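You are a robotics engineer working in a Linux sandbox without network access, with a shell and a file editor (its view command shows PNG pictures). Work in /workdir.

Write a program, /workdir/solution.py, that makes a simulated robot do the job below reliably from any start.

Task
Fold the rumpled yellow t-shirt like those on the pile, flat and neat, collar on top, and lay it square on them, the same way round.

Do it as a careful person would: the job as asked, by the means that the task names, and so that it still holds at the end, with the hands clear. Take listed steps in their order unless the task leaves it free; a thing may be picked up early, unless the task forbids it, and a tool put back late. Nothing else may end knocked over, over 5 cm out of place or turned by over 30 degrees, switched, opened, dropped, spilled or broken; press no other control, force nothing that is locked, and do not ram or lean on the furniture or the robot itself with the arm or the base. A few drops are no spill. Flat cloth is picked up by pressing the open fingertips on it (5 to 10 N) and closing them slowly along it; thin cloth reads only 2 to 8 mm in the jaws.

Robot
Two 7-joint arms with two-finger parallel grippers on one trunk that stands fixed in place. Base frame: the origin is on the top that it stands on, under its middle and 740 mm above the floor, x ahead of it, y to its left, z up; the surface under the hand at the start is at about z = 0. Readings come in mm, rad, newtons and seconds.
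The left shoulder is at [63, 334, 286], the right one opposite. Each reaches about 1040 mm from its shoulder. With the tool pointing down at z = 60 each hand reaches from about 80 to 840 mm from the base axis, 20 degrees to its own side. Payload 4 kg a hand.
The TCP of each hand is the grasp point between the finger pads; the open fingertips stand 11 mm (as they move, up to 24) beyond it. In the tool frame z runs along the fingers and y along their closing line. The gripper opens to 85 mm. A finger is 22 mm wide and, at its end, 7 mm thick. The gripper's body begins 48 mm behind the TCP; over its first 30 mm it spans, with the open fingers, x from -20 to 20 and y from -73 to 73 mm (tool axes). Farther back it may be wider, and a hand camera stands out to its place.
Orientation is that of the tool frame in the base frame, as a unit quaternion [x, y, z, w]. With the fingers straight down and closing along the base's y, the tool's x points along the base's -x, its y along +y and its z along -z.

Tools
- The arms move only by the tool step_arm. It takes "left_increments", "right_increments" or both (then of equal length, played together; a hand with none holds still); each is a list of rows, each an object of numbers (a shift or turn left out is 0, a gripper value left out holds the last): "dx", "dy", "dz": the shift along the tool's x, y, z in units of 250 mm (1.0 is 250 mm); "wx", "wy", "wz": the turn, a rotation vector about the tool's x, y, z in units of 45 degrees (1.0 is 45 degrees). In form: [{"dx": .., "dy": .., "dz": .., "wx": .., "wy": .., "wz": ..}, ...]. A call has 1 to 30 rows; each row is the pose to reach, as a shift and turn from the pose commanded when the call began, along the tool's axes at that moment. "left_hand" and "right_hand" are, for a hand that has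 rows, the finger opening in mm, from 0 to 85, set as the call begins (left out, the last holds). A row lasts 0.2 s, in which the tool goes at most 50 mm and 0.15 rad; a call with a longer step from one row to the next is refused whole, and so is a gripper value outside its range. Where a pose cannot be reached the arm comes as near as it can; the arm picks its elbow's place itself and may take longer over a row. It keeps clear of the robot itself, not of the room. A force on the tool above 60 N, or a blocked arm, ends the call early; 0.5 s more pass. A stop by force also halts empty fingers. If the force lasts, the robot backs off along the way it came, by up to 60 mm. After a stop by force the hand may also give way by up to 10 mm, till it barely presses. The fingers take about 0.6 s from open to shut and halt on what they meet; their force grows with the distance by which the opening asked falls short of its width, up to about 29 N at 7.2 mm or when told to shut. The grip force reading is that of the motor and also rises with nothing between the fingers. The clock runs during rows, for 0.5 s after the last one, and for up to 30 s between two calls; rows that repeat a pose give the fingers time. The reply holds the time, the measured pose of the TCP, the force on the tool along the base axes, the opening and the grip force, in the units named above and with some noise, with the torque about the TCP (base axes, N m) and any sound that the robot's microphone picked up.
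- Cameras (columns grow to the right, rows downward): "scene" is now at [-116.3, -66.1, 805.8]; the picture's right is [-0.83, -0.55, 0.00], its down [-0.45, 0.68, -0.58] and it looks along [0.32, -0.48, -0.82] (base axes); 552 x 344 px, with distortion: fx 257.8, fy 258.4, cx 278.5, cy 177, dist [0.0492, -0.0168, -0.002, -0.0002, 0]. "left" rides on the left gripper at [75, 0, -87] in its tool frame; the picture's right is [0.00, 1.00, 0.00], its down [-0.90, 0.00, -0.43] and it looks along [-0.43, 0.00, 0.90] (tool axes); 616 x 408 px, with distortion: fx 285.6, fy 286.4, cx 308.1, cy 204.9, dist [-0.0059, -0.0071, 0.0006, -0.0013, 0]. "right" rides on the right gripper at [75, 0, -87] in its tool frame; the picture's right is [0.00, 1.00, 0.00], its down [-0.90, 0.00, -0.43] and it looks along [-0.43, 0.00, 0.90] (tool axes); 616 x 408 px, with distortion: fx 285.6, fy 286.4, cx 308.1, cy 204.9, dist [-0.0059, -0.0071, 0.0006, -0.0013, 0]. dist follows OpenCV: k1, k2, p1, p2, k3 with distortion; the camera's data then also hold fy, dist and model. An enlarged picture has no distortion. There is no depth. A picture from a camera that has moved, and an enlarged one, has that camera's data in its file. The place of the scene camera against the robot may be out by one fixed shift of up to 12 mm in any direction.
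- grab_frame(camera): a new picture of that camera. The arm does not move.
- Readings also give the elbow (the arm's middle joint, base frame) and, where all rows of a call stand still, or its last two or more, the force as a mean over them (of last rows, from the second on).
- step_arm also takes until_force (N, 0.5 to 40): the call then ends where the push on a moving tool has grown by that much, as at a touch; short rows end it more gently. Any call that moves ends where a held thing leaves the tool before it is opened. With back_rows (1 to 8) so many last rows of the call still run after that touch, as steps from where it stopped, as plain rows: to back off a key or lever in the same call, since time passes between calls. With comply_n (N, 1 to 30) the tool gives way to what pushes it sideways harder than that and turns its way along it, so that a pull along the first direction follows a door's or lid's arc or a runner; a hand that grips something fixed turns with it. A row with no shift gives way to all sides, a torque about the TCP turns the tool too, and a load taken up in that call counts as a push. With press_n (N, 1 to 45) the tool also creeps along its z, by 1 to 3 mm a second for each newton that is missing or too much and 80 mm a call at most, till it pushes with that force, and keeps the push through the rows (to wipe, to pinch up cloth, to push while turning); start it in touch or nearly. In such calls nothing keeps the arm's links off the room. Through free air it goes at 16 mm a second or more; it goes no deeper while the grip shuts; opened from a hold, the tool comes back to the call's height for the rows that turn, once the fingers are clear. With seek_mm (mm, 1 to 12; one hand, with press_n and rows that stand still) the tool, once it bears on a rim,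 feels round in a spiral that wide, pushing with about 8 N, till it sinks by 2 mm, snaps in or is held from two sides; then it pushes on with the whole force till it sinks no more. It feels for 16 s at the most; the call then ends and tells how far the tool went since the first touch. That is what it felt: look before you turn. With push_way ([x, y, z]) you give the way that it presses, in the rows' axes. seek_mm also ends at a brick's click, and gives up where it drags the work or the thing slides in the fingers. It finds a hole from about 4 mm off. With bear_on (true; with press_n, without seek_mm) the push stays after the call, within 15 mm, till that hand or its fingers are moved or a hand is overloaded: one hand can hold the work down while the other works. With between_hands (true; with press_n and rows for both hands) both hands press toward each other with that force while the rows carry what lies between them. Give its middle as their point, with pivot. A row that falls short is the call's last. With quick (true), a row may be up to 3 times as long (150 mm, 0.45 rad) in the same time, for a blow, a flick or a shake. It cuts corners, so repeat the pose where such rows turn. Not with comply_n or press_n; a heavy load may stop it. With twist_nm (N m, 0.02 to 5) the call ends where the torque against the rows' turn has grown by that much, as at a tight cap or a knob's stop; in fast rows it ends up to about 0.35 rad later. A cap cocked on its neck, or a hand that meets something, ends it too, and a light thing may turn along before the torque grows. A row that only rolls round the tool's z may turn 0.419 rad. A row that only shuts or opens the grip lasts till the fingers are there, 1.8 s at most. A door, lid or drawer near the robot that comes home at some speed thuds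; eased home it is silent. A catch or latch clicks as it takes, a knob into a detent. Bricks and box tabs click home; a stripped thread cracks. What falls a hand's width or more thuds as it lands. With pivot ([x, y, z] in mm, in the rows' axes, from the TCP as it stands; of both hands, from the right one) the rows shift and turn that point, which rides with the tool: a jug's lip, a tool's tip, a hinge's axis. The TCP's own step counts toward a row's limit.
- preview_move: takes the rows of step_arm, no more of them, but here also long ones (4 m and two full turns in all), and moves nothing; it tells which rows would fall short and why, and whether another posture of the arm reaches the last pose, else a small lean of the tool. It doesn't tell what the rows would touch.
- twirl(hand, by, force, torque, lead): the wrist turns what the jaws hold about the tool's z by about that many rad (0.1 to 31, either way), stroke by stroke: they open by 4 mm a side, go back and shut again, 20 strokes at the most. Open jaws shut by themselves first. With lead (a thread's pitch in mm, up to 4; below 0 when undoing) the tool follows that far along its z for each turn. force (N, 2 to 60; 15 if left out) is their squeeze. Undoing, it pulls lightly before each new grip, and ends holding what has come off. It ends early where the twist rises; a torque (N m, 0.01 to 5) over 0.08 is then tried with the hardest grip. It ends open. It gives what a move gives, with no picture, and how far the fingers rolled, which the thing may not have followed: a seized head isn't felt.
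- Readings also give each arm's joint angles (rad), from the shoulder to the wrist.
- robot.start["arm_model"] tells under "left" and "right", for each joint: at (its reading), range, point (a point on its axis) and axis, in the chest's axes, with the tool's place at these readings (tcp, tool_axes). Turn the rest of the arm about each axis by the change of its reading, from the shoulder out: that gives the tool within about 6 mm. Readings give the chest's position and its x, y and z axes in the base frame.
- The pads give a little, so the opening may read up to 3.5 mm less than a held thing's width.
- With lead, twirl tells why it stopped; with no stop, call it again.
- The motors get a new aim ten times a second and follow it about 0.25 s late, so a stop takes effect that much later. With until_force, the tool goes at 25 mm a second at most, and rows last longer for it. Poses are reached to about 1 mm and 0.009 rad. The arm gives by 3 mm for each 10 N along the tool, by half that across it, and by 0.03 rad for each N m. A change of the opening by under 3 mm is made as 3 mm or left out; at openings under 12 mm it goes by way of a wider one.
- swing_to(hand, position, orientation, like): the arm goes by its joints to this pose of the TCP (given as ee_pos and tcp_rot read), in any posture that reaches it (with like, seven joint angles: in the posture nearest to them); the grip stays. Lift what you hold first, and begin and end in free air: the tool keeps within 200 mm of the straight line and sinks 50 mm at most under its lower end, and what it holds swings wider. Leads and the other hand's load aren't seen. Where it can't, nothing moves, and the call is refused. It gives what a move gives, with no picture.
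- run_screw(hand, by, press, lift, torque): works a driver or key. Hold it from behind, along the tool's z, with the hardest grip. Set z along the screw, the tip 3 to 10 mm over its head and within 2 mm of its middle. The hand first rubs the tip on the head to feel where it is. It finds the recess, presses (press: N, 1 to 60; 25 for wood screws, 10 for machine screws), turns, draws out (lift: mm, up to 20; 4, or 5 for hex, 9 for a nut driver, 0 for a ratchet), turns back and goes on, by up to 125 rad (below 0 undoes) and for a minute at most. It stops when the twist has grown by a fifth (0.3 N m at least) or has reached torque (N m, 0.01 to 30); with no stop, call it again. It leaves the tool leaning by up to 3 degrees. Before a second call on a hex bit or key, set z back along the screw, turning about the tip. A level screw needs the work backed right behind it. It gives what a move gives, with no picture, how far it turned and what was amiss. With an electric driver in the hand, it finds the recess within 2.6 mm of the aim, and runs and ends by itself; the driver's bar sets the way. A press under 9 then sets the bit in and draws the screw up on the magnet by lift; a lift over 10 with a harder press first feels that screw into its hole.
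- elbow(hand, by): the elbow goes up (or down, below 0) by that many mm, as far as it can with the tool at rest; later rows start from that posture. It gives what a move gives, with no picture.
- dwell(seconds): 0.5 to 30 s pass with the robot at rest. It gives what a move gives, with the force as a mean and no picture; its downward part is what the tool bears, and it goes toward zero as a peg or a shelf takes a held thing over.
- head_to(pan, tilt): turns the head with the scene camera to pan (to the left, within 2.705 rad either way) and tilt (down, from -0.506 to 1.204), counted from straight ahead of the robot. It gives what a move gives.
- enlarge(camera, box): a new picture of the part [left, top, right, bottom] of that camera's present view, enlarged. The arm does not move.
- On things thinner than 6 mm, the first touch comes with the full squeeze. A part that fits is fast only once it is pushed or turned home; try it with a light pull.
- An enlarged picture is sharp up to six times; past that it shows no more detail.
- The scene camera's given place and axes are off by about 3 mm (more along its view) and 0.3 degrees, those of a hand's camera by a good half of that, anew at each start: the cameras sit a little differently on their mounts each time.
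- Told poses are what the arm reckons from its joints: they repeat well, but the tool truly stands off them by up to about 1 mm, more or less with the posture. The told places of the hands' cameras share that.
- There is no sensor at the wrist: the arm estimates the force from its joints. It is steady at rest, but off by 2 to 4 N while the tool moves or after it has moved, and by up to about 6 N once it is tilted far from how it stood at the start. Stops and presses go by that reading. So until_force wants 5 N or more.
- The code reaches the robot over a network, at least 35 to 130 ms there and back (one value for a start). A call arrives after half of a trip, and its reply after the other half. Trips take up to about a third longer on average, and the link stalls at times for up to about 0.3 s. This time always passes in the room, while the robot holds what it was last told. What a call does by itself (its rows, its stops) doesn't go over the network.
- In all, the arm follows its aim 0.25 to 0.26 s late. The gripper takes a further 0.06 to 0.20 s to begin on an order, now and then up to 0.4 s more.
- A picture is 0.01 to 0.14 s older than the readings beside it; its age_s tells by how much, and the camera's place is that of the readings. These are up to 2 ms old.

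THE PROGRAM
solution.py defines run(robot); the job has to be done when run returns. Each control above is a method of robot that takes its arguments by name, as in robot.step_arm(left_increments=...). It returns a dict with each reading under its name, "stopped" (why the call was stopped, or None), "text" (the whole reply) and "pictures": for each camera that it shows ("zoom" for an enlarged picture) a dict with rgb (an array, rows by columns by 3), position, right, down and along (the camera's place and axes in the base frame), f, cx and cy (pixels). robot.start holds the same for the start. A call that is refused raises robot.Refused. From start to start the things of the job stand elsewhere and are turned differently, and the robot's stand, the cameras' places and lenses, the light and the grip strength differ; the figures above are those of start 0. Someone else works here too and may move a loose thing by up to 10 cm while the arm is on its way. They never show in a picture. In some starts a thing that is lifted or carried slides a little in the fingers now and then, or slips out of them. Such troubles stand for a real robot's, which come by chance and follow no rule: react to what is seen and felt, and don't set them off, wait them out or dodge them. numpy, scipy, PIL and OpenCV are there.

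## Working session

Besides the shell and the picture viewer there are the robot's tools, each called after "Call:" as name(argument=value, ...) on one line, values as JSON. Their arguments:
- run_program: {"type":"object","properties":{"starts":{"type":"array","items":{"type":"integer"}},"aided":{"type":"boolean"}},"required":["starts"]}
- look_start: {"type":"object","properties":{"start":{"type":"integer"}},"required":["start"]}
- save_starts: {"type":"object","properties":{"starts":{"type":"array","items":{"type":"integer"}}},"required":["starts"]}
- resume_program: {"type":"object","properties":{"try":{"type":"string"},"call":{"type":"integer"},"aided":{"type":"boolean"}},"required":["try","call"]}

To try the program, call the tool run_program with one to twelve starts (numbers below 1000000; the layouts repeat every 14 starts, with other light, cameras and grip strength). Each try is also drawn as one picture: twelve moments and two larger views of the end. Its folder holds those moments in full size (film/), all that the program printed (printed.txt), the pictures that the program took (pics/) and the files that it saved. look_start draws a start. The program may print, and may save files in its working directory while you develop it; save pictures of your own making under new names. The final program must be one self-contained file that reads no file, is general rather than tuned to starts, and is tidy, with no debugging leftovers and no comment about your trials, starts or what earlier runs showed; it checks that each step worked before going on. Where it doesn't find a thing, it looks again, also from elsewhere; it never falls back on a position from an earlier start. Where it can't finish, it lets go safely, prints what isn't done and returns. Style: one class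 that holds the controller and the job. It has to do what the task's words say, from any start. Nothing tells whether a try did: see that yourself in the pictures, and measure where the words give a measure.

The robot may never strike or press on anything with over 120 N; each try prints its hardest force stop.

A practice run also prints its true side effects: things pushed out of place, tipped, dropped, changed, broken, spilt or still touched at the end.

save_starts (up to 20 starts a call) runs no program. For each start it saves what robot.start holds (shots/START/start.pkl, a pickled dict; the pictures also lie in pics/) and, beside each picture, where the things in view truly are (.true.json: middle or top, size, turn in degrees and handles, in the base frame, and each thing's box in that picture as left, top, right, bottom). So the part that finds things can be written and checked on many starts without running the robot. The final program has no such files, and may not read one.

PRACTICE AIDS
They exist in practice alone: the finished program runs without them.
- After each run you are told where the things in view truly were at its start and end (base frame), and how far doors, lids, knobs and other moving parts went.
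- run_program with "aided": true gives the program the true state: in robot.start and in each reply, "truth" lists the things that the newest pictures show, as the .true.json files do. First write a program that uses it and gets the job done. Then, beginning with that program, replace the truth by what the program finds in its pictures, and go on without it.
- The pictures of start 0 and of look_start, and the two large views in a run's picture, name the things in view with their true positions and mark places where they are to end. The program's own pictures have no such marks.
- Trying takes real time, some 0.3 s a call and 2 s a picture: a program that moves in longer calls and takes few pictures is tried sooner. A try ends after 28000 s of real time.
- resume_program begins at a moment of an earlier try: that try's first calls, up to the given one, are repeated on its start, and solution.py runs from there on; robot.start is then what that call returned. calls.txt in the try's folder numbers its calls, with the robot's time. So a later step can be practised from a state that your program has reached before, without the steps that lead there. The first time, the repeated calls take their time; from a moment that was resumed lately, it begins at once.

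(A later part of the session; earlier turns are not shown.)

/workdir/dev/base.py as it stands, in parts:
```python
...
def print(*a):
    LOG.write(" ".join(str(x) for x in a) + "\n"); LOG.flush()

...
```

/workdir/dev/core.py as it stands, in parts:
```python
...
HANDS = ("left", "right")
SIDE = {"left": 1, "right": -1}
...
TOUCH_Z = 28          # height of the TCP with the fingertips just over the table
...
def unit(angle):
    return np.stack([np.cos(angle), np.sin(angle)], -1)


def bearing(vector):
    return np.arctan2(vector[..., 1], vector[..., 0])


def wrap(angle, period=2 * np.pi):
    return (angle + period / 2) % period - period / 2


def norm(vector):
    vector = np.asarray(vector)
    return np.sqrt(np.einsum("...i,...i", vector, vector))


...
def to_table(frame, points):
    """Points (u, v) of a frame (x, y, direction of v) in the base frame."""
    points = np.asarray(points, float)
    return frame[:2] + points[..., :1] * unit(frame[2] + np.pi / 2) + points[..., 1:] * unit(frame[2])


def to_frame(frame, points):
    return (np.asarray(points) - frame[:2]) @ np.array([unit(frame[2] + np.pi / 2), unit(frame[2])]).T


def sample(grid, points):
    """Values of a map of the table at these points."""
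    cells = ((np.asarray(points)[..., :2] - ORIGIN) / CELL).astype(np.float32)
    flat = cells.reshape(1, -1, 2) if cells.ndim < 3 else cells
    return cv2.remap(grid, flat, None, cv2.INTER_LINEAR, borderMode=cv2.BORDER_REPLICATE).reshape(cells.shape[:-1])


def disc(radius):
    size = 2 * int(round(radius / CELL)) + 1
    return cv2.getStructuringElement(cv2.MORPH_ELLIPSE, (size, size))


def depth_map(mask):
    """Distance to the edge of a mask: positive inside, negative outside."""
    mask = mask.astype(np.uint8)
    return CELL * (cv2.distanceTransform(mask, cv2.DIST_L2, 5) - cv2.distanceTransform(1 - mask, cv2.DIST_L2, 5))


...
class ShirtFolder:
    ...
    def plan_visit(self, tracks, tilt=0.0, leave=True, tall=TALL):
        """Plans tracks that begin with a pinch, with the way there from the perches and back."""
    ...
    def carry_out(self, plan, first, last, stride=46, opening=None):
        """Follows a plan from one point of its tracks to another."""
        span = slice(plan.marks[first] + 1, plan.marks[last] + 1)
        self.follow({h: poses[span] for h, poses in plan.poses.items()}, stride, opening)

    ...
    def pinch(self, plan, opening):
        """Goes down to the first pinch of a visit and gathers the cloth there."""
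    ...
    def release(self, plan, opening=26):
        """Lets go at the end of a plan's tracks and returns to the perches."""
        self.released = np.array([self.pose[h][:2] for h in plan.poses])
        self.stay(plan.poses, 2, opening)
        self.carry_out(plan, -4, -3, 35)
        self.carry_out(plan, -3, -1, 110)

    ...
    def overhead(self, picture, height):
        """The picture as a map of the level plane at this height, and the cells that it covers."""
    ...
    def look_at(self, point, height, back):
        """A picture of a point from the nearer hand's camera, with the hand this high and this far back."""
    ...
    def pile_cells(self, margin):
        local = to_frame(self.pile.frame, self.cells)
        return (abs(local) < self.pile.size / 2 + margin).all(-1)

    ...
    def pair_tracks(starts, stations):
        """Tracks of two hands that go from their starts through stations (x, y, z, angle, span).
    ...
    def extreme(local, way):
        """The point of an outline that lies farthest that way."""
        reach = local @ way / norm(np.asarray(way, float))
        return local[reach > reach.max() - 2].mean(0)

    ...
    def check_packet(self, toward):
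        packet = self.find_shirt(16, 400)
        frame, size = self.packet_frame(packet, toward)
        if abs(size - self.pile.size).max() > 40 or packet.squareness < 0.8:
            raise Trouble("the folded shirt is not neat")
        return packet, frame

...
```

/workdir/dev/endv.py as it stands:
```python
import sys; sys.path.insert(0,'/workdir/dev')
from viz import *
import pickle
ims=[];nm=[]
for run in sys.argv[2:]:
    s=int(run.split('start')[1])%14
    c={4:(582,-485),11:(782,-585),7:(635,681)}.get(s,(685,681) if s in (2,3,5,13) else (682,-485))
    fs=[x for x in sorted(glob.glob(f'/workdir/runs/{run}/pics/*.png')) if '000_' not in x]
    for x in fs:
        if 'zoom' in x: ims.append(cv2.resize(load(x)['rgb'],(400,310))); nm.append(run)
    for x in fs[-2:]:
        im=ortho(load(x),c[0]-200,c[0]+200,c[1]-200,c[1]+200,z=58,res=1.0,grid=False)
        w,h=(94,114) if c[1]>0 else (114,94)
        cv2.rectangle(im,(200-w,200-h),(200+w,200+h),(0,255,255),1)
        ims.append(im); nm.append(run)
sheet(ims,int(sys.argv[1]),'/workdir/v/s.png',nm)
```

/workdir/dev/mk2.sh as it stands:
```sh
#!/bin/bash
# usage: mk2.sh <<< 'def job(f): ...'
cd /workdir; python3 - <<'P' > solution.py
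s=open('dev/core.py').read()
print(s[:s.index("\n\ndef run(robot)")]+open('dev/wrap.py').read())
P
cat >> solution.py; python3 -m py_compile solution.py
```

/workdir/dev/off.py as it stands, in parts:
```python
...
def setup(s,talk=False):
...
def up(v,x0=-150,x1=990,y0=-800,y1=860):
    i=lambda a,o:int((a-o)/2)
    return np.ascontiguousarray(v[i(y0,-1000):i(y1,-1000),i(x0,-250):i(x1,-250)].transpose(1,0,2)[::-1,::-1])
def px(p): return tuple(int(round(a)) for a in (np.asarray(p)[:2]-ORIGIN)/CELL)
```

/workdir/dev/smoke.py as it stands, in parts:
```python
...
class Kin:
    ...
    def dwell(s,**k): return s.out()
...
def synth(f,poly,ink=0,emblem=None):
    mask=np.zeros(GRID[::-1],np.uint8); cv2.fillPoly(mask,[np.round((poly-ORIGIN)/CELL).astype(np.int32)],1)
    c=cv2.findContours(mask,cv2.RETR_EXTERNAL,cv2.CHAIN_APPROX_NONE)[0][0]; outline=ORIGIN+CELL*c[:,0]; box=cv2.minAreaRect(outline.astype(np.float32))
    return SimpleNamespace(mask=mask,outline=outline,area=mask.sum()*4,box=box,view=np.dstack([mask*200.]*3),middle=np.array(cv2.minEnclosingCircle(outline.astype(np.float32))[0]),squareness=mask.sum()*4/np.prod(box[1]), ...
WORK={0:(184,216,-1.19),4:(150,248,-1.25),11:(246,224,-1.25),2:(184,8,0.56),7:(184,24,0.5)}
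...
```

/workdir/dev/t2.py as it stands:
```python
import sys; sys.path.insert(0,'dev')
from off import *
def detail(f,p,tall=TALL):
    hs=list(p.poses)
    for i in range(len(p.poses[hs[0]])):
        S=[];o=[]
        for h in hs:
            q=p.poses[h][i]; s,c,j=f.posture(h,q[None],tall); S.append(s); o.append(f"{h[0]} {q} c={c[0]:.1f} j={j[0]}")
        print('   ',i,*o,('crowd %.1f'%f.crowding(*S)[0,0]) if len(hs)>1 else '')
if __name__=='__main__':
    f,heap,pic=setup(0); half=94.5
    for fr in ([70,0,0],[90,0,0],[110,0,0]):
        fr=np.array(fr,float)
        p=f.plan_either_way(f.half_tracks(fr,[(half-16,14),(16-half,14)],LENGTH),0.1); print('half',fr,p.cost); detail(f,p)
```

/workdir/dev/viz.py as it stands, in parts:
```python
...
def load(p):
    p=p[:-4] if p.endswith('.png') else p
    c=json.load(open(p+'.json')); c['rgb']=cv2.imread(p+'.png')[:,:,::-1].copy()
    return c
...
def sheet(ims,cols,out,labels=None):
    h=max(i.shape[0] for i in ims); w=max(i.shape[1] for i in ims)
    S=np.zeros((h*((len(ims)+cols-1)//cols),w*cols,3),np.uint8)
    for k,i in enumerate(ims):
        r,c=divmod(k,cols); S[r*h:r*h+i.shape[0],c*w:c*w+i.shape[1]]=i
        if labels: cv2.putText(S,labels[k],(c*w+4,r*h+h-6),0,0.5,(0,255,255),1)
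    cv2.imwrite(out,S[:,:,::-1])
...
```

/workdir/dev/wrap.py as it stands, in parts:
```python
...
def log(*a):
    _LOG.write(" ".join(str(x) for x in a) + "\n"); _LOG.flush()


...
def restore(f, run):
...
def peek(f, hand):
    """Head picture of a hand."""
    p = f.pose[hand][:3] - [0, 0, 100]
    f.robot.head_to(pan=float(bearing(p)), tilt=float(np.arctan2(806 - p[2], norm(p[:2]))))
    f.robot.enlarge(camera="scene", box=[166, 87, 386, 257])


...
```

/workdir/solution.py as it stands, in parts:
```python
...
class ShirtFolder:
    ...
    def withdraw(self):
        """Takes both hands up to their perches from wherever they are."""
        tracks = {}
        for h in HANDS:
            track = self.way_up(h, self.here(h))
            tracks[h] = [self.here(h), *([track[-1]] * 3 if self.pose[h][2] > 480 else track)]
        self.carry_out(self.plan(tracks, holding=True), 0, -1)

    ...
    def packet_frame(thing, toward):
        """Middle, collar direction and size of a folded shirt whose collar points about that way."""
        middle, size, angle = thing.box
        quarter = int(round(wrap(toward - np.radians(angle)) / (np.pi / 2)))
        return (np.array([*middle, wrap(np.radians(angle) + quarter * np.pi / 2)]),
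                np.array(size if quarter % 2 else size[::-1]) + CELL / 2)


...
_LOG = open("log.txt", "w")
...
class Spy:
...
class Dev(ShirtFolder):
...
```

View /workdir/v/s.png

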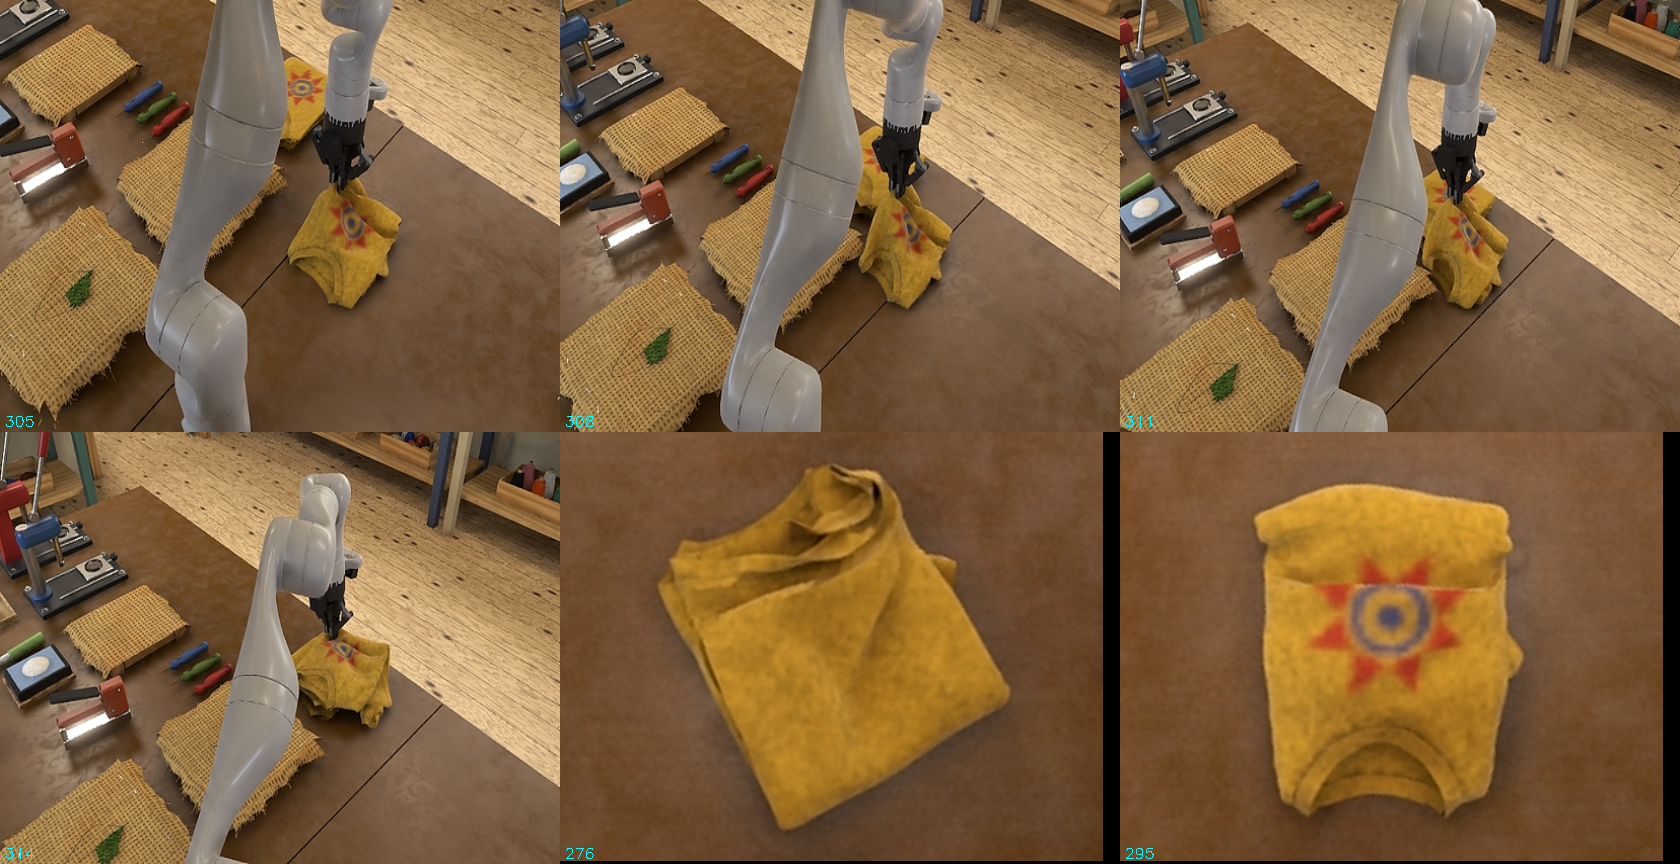

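```bash
cd /workdir; cat > dev/job30.py <<'E'
def hang_plans(f, packet, frame, sv, inset=22, opening=52, drag=15):
    local, (w, l), top = to_frame(frame, packet.outline), f.pile.size, f.pile.top + 6
    out = []
    for su in (1, -1):
        corner = f.extreme(local, (su, sv))
        a = frame[2] + np.arctan2(su * w, sv * l)
        b = f.pile.frame[2] + np.arctan2(-su * w, sv * l)
        start = to_table(frame, corner) - inset * unit(a)
        end = to_table(f.pile.frame, (-su * w / 2, sv * l / 2)) - 45 * unit(b)
        D = np.hypot(w, l) - 45
        for h in HANDS:
            for extra in (-1, 0, 1):
                last = a + wrap(b + np.pi - a) + 2 * np.pi * extra
                if abs(last - a) > 4.5: continue
                track = [(*start, TOUCH_Z, a), (*(start - 12 * unit(a)), 80, a), (*(start - 100 * unit(a)), 250, a), (*(start - 190 * unit(a)), 390, a)]
                track += [(*(end - back * unit(b)), top + z, last) for back, z in
                          ((D + drag + 45, D + 110), (D + drag + 20, D + 20), (D + drag - 25, D - 15), (15, 55), (0, 38))]
                plan = f.plan_visit({h: track}, 0.1, tall=f.pile.top + 15)
                out.append((plan.cost, su, h, extra, plan))
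                log("   option", round(plan.cost), su, h, extra)
    return out


def job(f):
    restore(f, "025_start7")
    f.shirt_at = np.array([490., 145])
    f.pile.size = np.array([185., 223])
    packet, frame = f.check_packet(0.49)
    _, su, h, _, plan = min((o for o in hang_plans(f, packet, frame, SV) if o[1] in SU), key=lambda o: o[0])
    f.pinch(plan, 52)
    last = 3
    for k in (6, 8, 9, 11):
        f.carry_out(plan, last, k, 32); peek(f, h); last = k
    f.release(plan)
    f.look_at(f.pile.frame[:2], 400, 130)
    f.look_at(f.pile.frame[:2], 400, 400)
SV, SU = 1, (1,)
E
dev/mk2.sh < dev/job30.py; cat dev/t9.py | head -40; cat dev/smoke.py | head -80
```

```text
import sys; sys.path.insert(0,'dev')
from smoke import *
from t2 import detail
ims=[]
for s in (7,0,11):
  for v,line in ((0,np.pi/2),(-50,np.pi/2)):
    f,heap,pic=setup(s); f.robot=Kin(f.robot.start); f.reply=f.robot.dwell(); f.work=np.array(WORK[s],float); f.withdraw()
    f.tow_grip.v,f.tow_grip.line=v,line
    rect=np.array([(-1,-1),(1,-1),(1,1),(-1,1)])*[94.5,114.5]
    p=synth(f,to_table(f.work,rect+[0,315])); t=time.time()
    def check(t):
        q=synth(f,to_table(np.array([*f.shirt_at,t]),rect),3000,f.shirt_at); return q,f.packet_frame(q,t)[0]
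    f.check_packet=check
    fo=f.fold
    f.fold=lambda plan,o,w:(print(w,round(plan.cost)),fo(plan,o,w))
    q,fr=f.turn_over(p,f.packet_frame(p,f.work[2])[0]); plan=f.plan_tow(q,fr); print(s,v,fr,plan.cost,time.time()-t)
    im=f.overhead(pic,0)[0].astype(np.uint8).copy()
    for c in q.outline[::3]: cv2.circle(im,px(c),1,(0,255,255),-1)
    for P in list(plan.poses.values())[0][plan.marks[3]:plan.marks[-4]+1]: cv2.line(im,px(P[:2]-20*unit(P[3]-np.pi/2)),px(P[:2]+20*unit(P[3]-np.pi/2)),(255,0,0),2)
    ims.append(cv2.resize(up(im),None,fx=0.6,fy=0.6))
sheet(ims,2,'v/s.png')
import sys; sys.path.insert(0,'dev')
from off import *
class Kin:
    class Refused(Exception): pass
    def __init__(s,start):
        s.start=start; s.r=dict(start); s.r['stopped']=None; s.r['text']=''; s.n=0
    def out(s): s.n+=1; return dict(s.r)
    def dwell(s,**k): return s.out()
    def swing_to(s,hand,position,orientation,like):
        s.r[hand+'_ee_pos']=position; s.r[hand+'_tcp_rot']=orientation; return s.out()
    def step_arm(s,**k):
        for h in HANDS:
            rows=k.get(h+'_increments')
            if not rows: continue
            assert 1<=len(rows)<=30
            a=np.array([[r[c] for c in ('dx','dy','dz','wx','wy','wz')] for r in rows])*([250]*3+[np.pi/4]*3)
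            b=np.vstack([np.zeros(6),a]); q=3 if k.get('quick') else 1
            assert norm(np.diff(b[:,:3],axis=0)).max()<=50*q,'long row'
            R=Rotation.from_rotvec(b[:,3:]); assert (R[:-1].inv()*R[1:]).magnitude().max()<=0.15*q,'turn row'
            T=Rotation.from_quat(s.r[h+'_tcp_rot'])
            s.r[h+'_ee_pos']=(np.array(s.r[h+'_ee_pos'])+T.apply(a[-1,:3])).tolist(); s.r[h+'_tcp_rot']=(T*R[-1]).as_quat().tolist()
            if h+'_hand' in k: s.r[h+'_width']=max(k[h+'_hand'],3); s.r[h+'_gripper_force']=25 if k[h+'_hand']<1 else 0
        return s.out()
def synth(f,poly,ink=0,emblem=None):
    mask=np.zeros(GRID[::-1],np.uint8); cv2.fillPoly(mask,[np.round((poly-ORIGIN)/CELL).astype(np.int32)],1)
    c=cv2.findContours(mask,cv2.RETR_EXTERNAL,cv2.CHAIN_APPROX_NONE)[0][0]; outline=ORIGIN+CELL*c[:,0]; box=cv2.minAreaRect(outline.astype(np.float32))
    return SimpleNamespace(mask=mask,outline=outline,area=mask.sum()*4,box=box,view=np.dstack([mask*200.]*3),middle=np.array(cv2.minEnclosingCircle(outline.astype(np.float32))[0]),squareness=mask.sum()*4/np.prod(box[1]),ink=ink,emblem=emblem,depth=depth_map(mask))
WORK={0:(184,216,-1.19),4:(150,248,-1.25),11:(246,224,-1.25),2:(184,8,0.56),7:(184,24,0.5)}
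if __name__=='__main__':
  for s in map(int,sys.argv[1:]):
    f,heap,pic=setup(s); f.robot=Kin(f.robot.start); f.reply=f.robot.dwell()
    f.work=np.array(WORK[s],float); f.work_middle=to_table(f.work,(0,200)); f.withdraw()
    rect=np.array([(-1,-1),(1,-1),(1,1),(-1,1)])*[94.5,114.5]
    seq=[lambda:synth(f,to_table(f.work,f.pattern()))]*4+[lambda:synth(f,to_table(f.work,f.pattern(94))),lambda:synth(f,to_table(f.work,f.pattern(94,94))),
         lambda:synth(f,to_table(f.work,rect+[0,315])),lambda:synth(f,to_table(np.array([*f.shirt_at,f.toward]),rect),3000,f.shirt_at)]
    f.find_shirt=lambda *a:seq.pop(0)()
    cp=f.check_packet
    def check(t): f.toward=t; return cp(t)
    f.check_packet=check
    fo=f.fold
    def fold(plan,o,w): print('  fold',w,round(plan.cost,1),list(plan.poses),round(time.time()-t0)); fo(plan,o,w)
    f.fold=fold
    t0=time.time()
    f.flat_enough=lambda fl,lift:(print('  flaws',fl),lift>=3)[1] or seq.insert(0,seq[0])
    f.find_shirt=lambda *a:seq[0]()
    sh=f.spread_out(); print(s,'spread',round(time.time()-t0),f.robot.n)
    seq=seq[-4:]; f.find_shirt=lambda *a:seq.pop(0)()
    strip=f.fold_sides(*sh); p=f.turn_over(*f.fold_in_half(*strip)); print('  packet at',p[1],'pile',f.pile.frame); f.stack(*p); print(s,'done',round(time.time()-t0),f.robot.n)
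```

```bash
cd /workdir; export OMP_NUM_THREADS=1; cat > dev/dry.py <<'E'
"""Runs solution.py's job on the kinematic fake, with a synthetic packet. usage: dry.py start x y yaw"""
import sys,os; sys.path.insert(0,'/workdir/dev')
from smoke import *
os.chdir('/tmp')
import importlib.util
sp=importlib.util.spec_from_file_location('sol','/workdir/solution.py'); sol=importlib.util.module_from_spec(sp); sp.loader.exec_module(sol)
s=int(sys.argv[1]); at=np.array([float(a) for a in sys.argv[2:5]])
g,heap,pic=setup(s)
k=Kin(g.robot.start); k.head_to=lambda **a:k.out(); k.enlarge=lambda **a:{}; k.grab_frame=lambda camera:{'pictures':{camera:pic}}
f=sol.Dev(sol.Spy(k)); f.withdraw()
rect=np.array([(-1,-1),(1,-1),(1,1),(-1,1)])*[94.5,114.5]
def check(t):
    q=synth(f,to_table(np.array([*f.shirt_at,t]),rect),3000,f.shirt_at); return q,f.packet_frame(q,t)[0]
f.check_packet=check
f.locate_pile=lambda near:None
sol.job(f); sol._LOG.flush()
print(''.join(l[:200] for l in open('/tmp/log.txt') if not l.startswith('  #')))
E
python3 dev/dry.py 7 490 145 0.49
```

```text
    NOTE ['']
    NOTE ['']
   option 29 1 left 0
   option 1229 1 left 1
   option 16461 1 right 0
   option 19371 1 right 1
   option 29 -1 left 0
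   option 26797 -1 right 0
[0s 1r] > pinch ({cost=28.80}, 52)
    NOTE ['']
    NOTE ['']
    NOTE ['']
    NOTE ['']
    NOTE ['']
    NOTE ['']
   poses {'left': array([538.71, 260.62,  28.  ,   2.76,  -0.04,  -0.09])}
    NOTE ['']
    NOTE ['']
    NOTE ['']
    NOTE ['']
    NOTE ['']
    NOTE ['']
    NOTE ['']
    NOTE ['']
    NOTE ['']
    NOTE ['']
    NOTE ['']
    NOTE ['']
    NOTE ['']
    NOTE ['']
    NOTE ['']
    NOTE ['']
    NOTE ['']
    NOTE ['']
    NOTE ['']
```

Call:
resume_program(try="025_start7", call=229, aided=true)

```text
start 7: the program ran to its end; ended at 643 s after 38 calls; force stops 0; side effects: none; picture: runs/030_start7/film.png
truly, at the start (base frame, mm): yellow t-shirt middle [597.0, 374.0, 26.0], its own corners (two of the hem, then the upper outer ends) [[593.0, 355.0, 1.0], [646.0, 396.0, 1.0], [679.0, 422.0, 5.0], [532.0, 299.0, 1.0]], the middle of its top edge [711.0, 388.0, 1.0], 24% lying open; heart practice frame middle [337.0, 681.0, 25.0], turned 180.0 degrees; maple punch needle middle [531.0, -86.0, 11.0], turned 155.0 degrees; yarn ball middle [455.0, -252.0, 34.0], turned -150.0 degrees; folded yellow t-shirt middle [635.0, 681.0, 31.0], turned 91.0 degrees; folded yellow t-shirt middle [624.0, 689.0, 10.0], turned 89.0 degrees
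truly, at the end (base frame, mm): yellow t-shirt middle [658.0, 692.0, 50.0], its own corners (two of the hem, then the upper outer ends) [[679.0, 597.0, 40.0], [526.0, 709.0, 59.0], [600.0, 766.0, 59.0], [766.0, 553.0, 1.0]], the middle of its top edge [568.0, 688.0, 61.0], 32% lying open
```

```bash
cd /workdir; rm -f v/s.png; python3 dev/endv.py 3 030_start7; grep -E "option|press_n|END" runs/030_start7/log.txt | cut -c1-200
```

```text
   option 29 1 left 0
   option 1228 1 left 1
   option 16304 1 right 0
   option 19187 1 right 1
   option 29 -1 left 0
   option 26978 -1 right 0
  #11 [594.4] step 3 {'press_n': 7} |l [523, 243, 25] F=[0.8, -0.8, 5.2] w=52.5 g=1.0 j=[0.1, 0.8, 0.0, 1.7, -0.2, 0.7, 0.4] 
  #12 [600.2] step 2 {'press_n': 7, 'left_hand': 0.0} |l [524, 241, 30] F=[-0.3, -1.2, 7.0] w=6.4 g=8.9 j=[0.1, 0.8, 0.0, 1.7, -0.2, 0.7, 0.4] 
END 232.43528509140015
```

View /workdir/v/s.png

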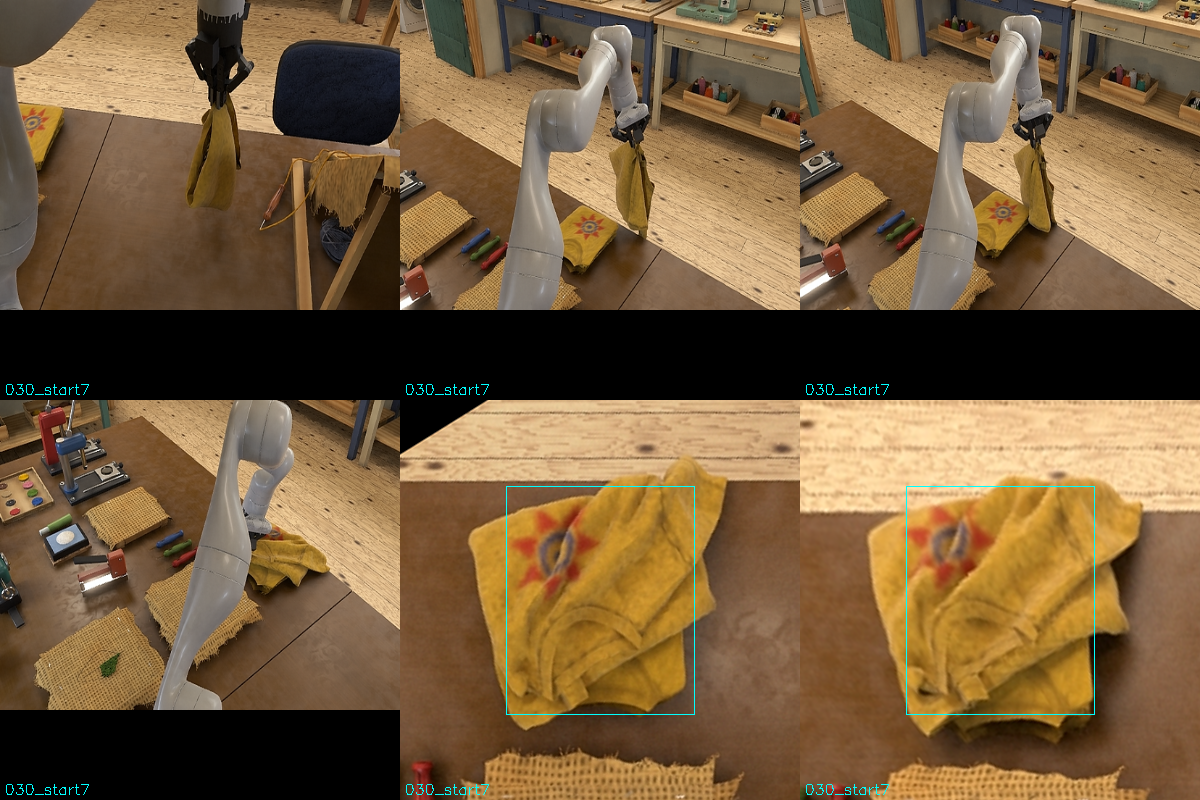

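```bash
cd /workdir; rm -f v/s.png; cat dev/near.py; for s in 2 7 8 11; do grep -E "check_packet \(|> fold |find_shirt \{" runs/025_start$s/log.txt | tail -9 | cut -c1-170; ls runs/025_start$s | tr '\n' ' '; echo; done; grep -n "stations +=" -B3 -A3 dev/core_v2.py
```

```text
import sys,re; sys.path.insert(0,'/workdir/dev')
from viz import *
# usage: near.py cols res run:shot ...
def shot(run,k,res=1.0,half=300,z=5):
    fs=[x for x in sorted(glob.glob(f'/workdir/runs/{run}/pics/*.png')) if '000_' not in x]
    L=open(f'/workdir/runs/{run}/log.txt').read().split('\n'); n=-1; hits=[]
    for l in L:
        if ' picture ' in l: n+=1
        if '< find_shirt' in l: hits.append((n,np.array(re.search(r'middle=\[([^\]]*)\]',l).group(1).split(),float)))
    n,m=hits[k-1]
    return ortho(load(fs[n]),m[0]-half,m[0]+half,m[1]-half,m[1]+half,z=z,res=res,grid=False)
if __name__=='__main__':
    a=[x.split(':') for x in sys.argv[4:]]
    sheet([shot(r,int(k),float(sys.argv[2]),int(sys.argv[3])) for r,k in a],int(sys.argv[1]),'/workdir/v/s.png',sys.argv[4:])
[507s 2744r] > fold ({cost=39.91}, 38, the hem)
[535s 2837r] > check_packet (0.51)
   < find_shirt {area=35728.00 box=((461.47, 133.88), (207.51, 193.79), 30.96) middle=[455.12 133.47] squareness=0.89 ink=0.00}
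   < check_packet ({area=35728.00 box=((461.47, 133.88), (207.51, 193.79), 30.96) middle=[455.12 133.47] squareness=0.89 ink=0.00}, [461.47 133.88   0.54])
[544s 2856r] > fold ({cost=19.94}, 44, the folded end)
[582s 2998r] > check_packet (3.55)
   < find_shirt {area=39124.00 box=((248.71, 147.75), (227.99, 193.95), 24.57) middle=[249.38 154.37] squareness=0.88 ink=4768.00}
   < check_packet ({area=39124.00 box=((248.71, 147.75), (227.99, 193.95), 24.57) middle=[249.38 154.37] squareness=0.88 ink=4768.00}, [248.71 147.75  -2.71])
[606s 3019r] > fold ({cost=31.11}, 50, the corner)
calls.txt film film.png log.txt pics printed.txt room.png shot01.png shot02.png shot03.png shot04.png shot05.png shot06.png shot07.png shot08.png shot09.png shot10.png shot11.png shot12.png solution.py state.pkl 
[535s 2866r] > fold ({cost=51.44}, 38, the hem)
[567s 2982r] > check_packet (0.40)
   < find_shirt {area=35404.00 box=((499.26, 143.22), (213.25, 191.01), 27.79) middle=[487.16 145.51] squareness=0.87 ink=0.00}
   < check_packet ({area=35404.00 box=((499.26, 143.22), (213.25, 191.01), 27.79) middle=[487.16 145.51] squareness=0.87 ink=0.00}, [499.26 143.22   0.49])
[576s 3003r] > fold ({cost=36.93}, 44, the folded end)
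[615s 3148r] > check_packet (3.55)
   < find_shirt {area=36776.00 box=((254.85, 144.52), (226.00, 185.76), 28.07) middle=[254.49 148.58] squareness=0.88 ink=4752.00}
   < check_packet ({area=36776.00 box=((254.85, 144.52), (226.00, 185.76), 28.07) middle=[254.49 148.58] squareness=0.88 ink=4752.00}, [254.85 144.52  -2.65])
[640s 3170r] > fold ({cost=28.31}, 50, the corner)
calls.txt film film.png log.txt pics printed.txt room.png shot01.png shot02.png shot03.png shot04.png shot05.png shot06.png shot07.png shot08.png shot09.png shot10.png shot11.png shot12.png shot13.png solution.py state.pkl 
[425s 2413r] > fold ({cost=10.44}, 38, the hem)
[450s 2639r] > check_packet (-1.34)
   < find_shirt {area=39492.00 box=((283.86, -80.06), (205.29, 205.70), 12.45) middle=[285.72 -78.81] squareness=0.94 ink=0.00}
   < check_packet ({area=39492.00 box=((283.86, -80.06), (205.29, 205.70), 12.45) middle=[285.72 -78.81] squareness=0.94 ink=0.00}, [283.86 -80.06  -1.35])
[466s 2683r] > fold ({cost=8.45}, 44, the folded end)
[512s 2836r] > check_packet (1.52)
   < find_shirt {area=40928.00 box=((314.28, -55.48), (215.34, 217.77), 83.66) middle=[324. -62.] squareness=0.87 ink=4868.00}
   < check_packet ({area=40928.00 box=((314.28, -55.48), (215.34, 217.77), 83.66) middle=[324. -62.] squareness=0.87 ink=4868.00}, [314.28 -55.48   1.46])
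[534s 2869r] > fold ({cost=26.51}, 50, the corner)
calls.txt film film.png log.txt pics printed.txt room.png shot01.png shot02.png shot03.png shot04.png shot05.png shot06.png shot07.png shot08.png shot09.png shot10.png shot11.png solution.py state.pkl 
[365s 2070r] > fold ({cost=11.53}, 38, the hem)
[396s 2212r] > check_packet (-1.21)
   < find_shirt {area=39344.00 box=((346.24, -105.10), (193.49, 216.15), 21.80) middle=[ 344.72 -102.89] squareness=0.94 ink=0.00}
   < check_packet ({area=39344.00 box=((346.24, -105.10), (193.49, 216.15), 21.80) middle=[ 344.72 -102.89] squareness=0.94 ink=0.00}, [ 346.24 -105.1    -1.19])
[412s 2247r] > fold ({cost=9.22}, 44, the folded end)
[461s 2462r] > check_packet (1.52)
   < find_shirt {area=38676.00 box=((376.73, -125.84), (217.02, 197.50), 85.91) middle=[ 378. -132.] squareness=0.90 ink=4684.00}
   < check_packet ({area=38676.00 box=((376.73, -125.84), (217.02, 197.50), 85.91) middle=[ 378. -132.] squareness=0.90 ink=4684.00}, [ 376.73 -125.84    1.5 ])
[488s 2511r] > fold ({cost=35.60}, 50, the corner)
calls.txt film film.png log.txt pics printed.txt room.png shot01.png shot02.png shot03.png shot04.png shot05.png shot06.png shot07.png shot08.png shot09.png shot10.png solution.py state.pkl 
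1052-                tried.append(place)
1053-                end, back = to_table(place, (0, 20 - length / 2)), unit(place[2])
1054-                stations = [(*(grasp + out * unit(angle - np.pi / 2)), z, angle, span) for out, z in ((15, 80), (125, 290))]
1055:                stations += [(*(end + out * back), z, angle + turn, span)
1056-                             for out, z in ((265, 300), (235, 245), (190, 215), (15, 55), (0, 42))]
1057-                plan = self.plan_visit(self.pair_tracks(starts, stations), 0.12)
1058-                if best is None or cost + plan.cost / 3 < best[0]:
```

```bash
cd /workdir; rm -f v/s.png; python3 dev/near.py 5 1.0 170 025_start2:8 025_start2:9 025_start2:10 025_start2:11 025_start2:12 025_start7:9 025_start7:10 025_start7:11 025_start7:12 025_start7:13 025_start8:7 025_start8:8 025_start8:9 025_start8:10 025_start8:11 025_start11:6 025_start11:7 025_start11:8 025_start11:9 025_start11:10; python3 - <<'P'
import cv2
a=cv2.imread('/workdir/v/s.png'); print(a.shape)
P
```

```text
(1364, 1700, 3)
```

View /workdir/v/s.png

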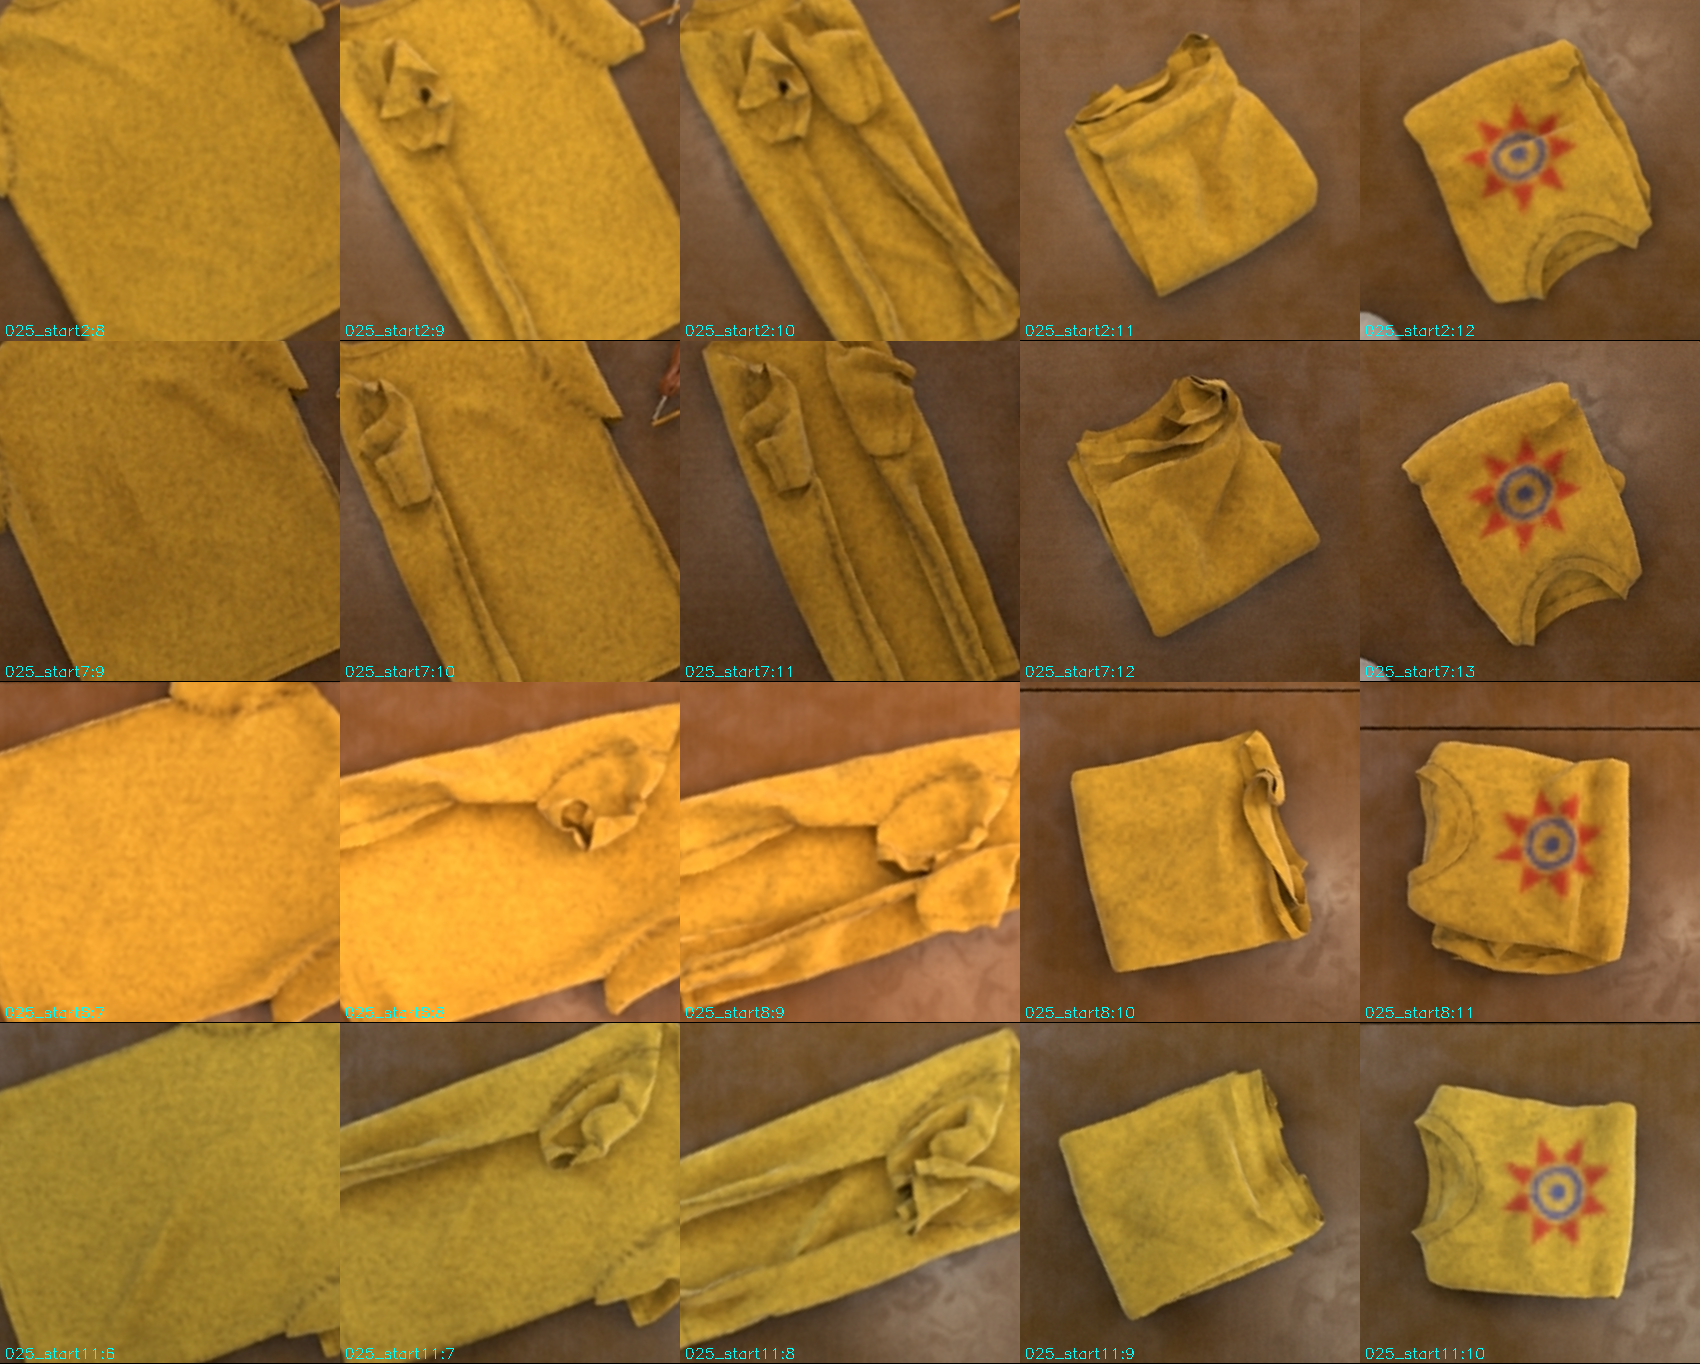

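```bash
cd /workdir; cat dev/off.py; python3 - <<'P'
import pickle
s=pickle.load(open('/workdir/shots/0/start.pkl','rb'))
print(s['arm_model']['left']['range'], s['arm_model']['right']['range'])
P
```

```text
import sys,pickle,time; sys.path.insert(0,'/workdir/dev')
from viz import *
import core
from core import *
np.set_printoptions(precision=2,suppress=True,linewidth=200)
class Fake:
    def __init__(s,n): s.start=pickle.load(open(f'/workdir/shots/{n%14}/start.pkl','rb'))
    def dwell(s,**k): return s.start
def setup(s,talk=False):
    f=ShirtFolder(Fake(s))
    pic=load(sorted(glob.glob(f'/workdir/runs/009_start{s}/pics/*_scene.png'))[-1])
    th=f.yellow_things(pic,30)
    if talk: print(s,[(np.round(t.middle),int(t.area),round(float(t.squareness),2),t.ink) for t in th])
    pile=max(th,key=lambda t:t.ink); heap=min(th,key=lambda t:t.ink)
    fr,size=f.packet_frame(pile,bearing(np.array(pile.box[0])-pile.emblem))
    tr=json.load(open(f'/workdir/shots/{s}/pics/000_scene.true.json'))['things']
    fr[:2]=[o for o in tr if o['name'].startswith('folded')][0]['centre'][:2]
    f.pile=SimpleNamespace(frame=fr,size=np.array([189.,229]),top=42)
    if talk: print(fr,size)
    f.map_table(pic,heap); f.shirt_at=heap.middle
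    return f,heap,pic
def up(v,x0=-150,x1=990,y0=-800,y1=860):
    i=lambda a,o:int((a-o)/2)
    return np.ascontiguousarray(v[i(y0,-1000):i(y1,-1000),i(x0,-250):i(x1,-250)].transpose(1,0,2)[::-1,::-1])
def px(p): return tuple(int(round(a)) for a in (np.asarray(p)[:2]-ORIGIN)/CELL)
[[-3.05433, 3.05433], [-2.19911, 2.19911], [-3.05433, 3.05433], [0.03491, 2.53073], [-3.05433, 3.05433], [-2.04204, 2.04204], [-3.05433, 3.05433]] [[-3.05433, 3.05433], [-2.19911, 2.19911], [-3.05433, 3.05433], [0.03491, 2.53073], [-3.05433, 3.05433], [-2.04204, 2.04204], [-3.05433, 3.05433]]
```

```bash
cd /workdir; export OMP_NUM_THREADS=1; cat > dev/t10.py <<'E'
import sys; sys.path.insert(0,'dev')
from smoke import *
ims=[]
for s in map(int,sys.argv[1:]):
    f,heap,pic=setup(s); f.robot=Kin(f.robot.start); f.reply=f.robot.dwell(); f.work=np.array(WORK[s],float)
    P=f.pile.frame; w,l=f.pile.size; top=42
    f.room=depth_map(cv2.morphologyEx(((f.room>0)|f.pile_cells(16)).astype(np.uint8),cv2.MORPH_CLOSE,disc(12)))
    fr=np.array([*to_table(f.work,(0,315)),f.work[2]])
    starts={h:(*to_table(fr,(sd*(w/2-16),17-l/2)),TOUCH_Z,fr[2]+np.pi) for h,sd in SIDE.items()}
    grasp,span=np.add(*starts.values())[:2]/2,w-32
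    angle=np.pi/2+wrap(bearing(np.subtract(*starts.values()))-np.pi/2)
    im=f.overhead(pic,0)[0].astype(np.uint8).copy(); im[f.room<0]//=2
    rect=np.array([(-1,-1),(1,-1),(1,1),(-1,1)])*[w/2,l/2]
    cv2.polylines(im,[np.array([px(p) for p in to_table(fr,rect)])],True,(0,255,255),1)
    marks=[]
    for dx in range(0,-401,-50):
      for dy in range(0,451,50):
        place=P+[dx,-np.sign(P[1])*dy,0]
        if sample(f.room,to_table(place,rect*0.85)).min()<0 : continue
        turn=np.pi/2+wrap(place[2]-np.pi)-angle
        end,back=to_table(place,(0,42-l/2)),unit(place[2])
        st=[(*(grasp+out*unit(angle-np.pi/2)),z,angle,span) for out,z in ((15,80),(125,290))]
        st+=[(*(end+out*back),top+z,angle+turn,span) for out,z in ((265,300),(235,245),(190,215),(15,55),(0,42))]
        plan=f.plan_visit(f.pair_tracks(starts,st),0.12)
        lean=max(norm(p[plan.marks[-4],4:]) for p in plan.poses.values())
        marks.append((place,plan.cost,lean))
    im=cv2.resize(up(im),None,fx=2,fy=2)
    for place,c,lean in marks:
        o=(int(860-place[1])-20,int(990-place[0]))
        cv2.putText(im,f"{min(c,999):.0f}",o,0,0.5,(255,255,255),1); cv2.putText(im,f"{lean:.1f}",(o[0],o[1]+16),0,0.45,(0,255,0),1)
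    ims.append(im[100:1000,0:900] if P[1]>0 else im[100:1000,700:1600])
sheet(ims,2,f'v/s{sys.argv[1]}.png')
E
time (python3 dev/t10.py 0 4 & python3 dev/t10.py 11 2; wait); python3 -c "
import cv2,numpy as np
cv2.imwrite('v/s.png',np.vstack([cv2.imread('v/s0.png'),cv2.imread('v/s11.png')]))"
```

```text
real	0m13.051s
user	0m25.062s
sys	0m0.511s
```

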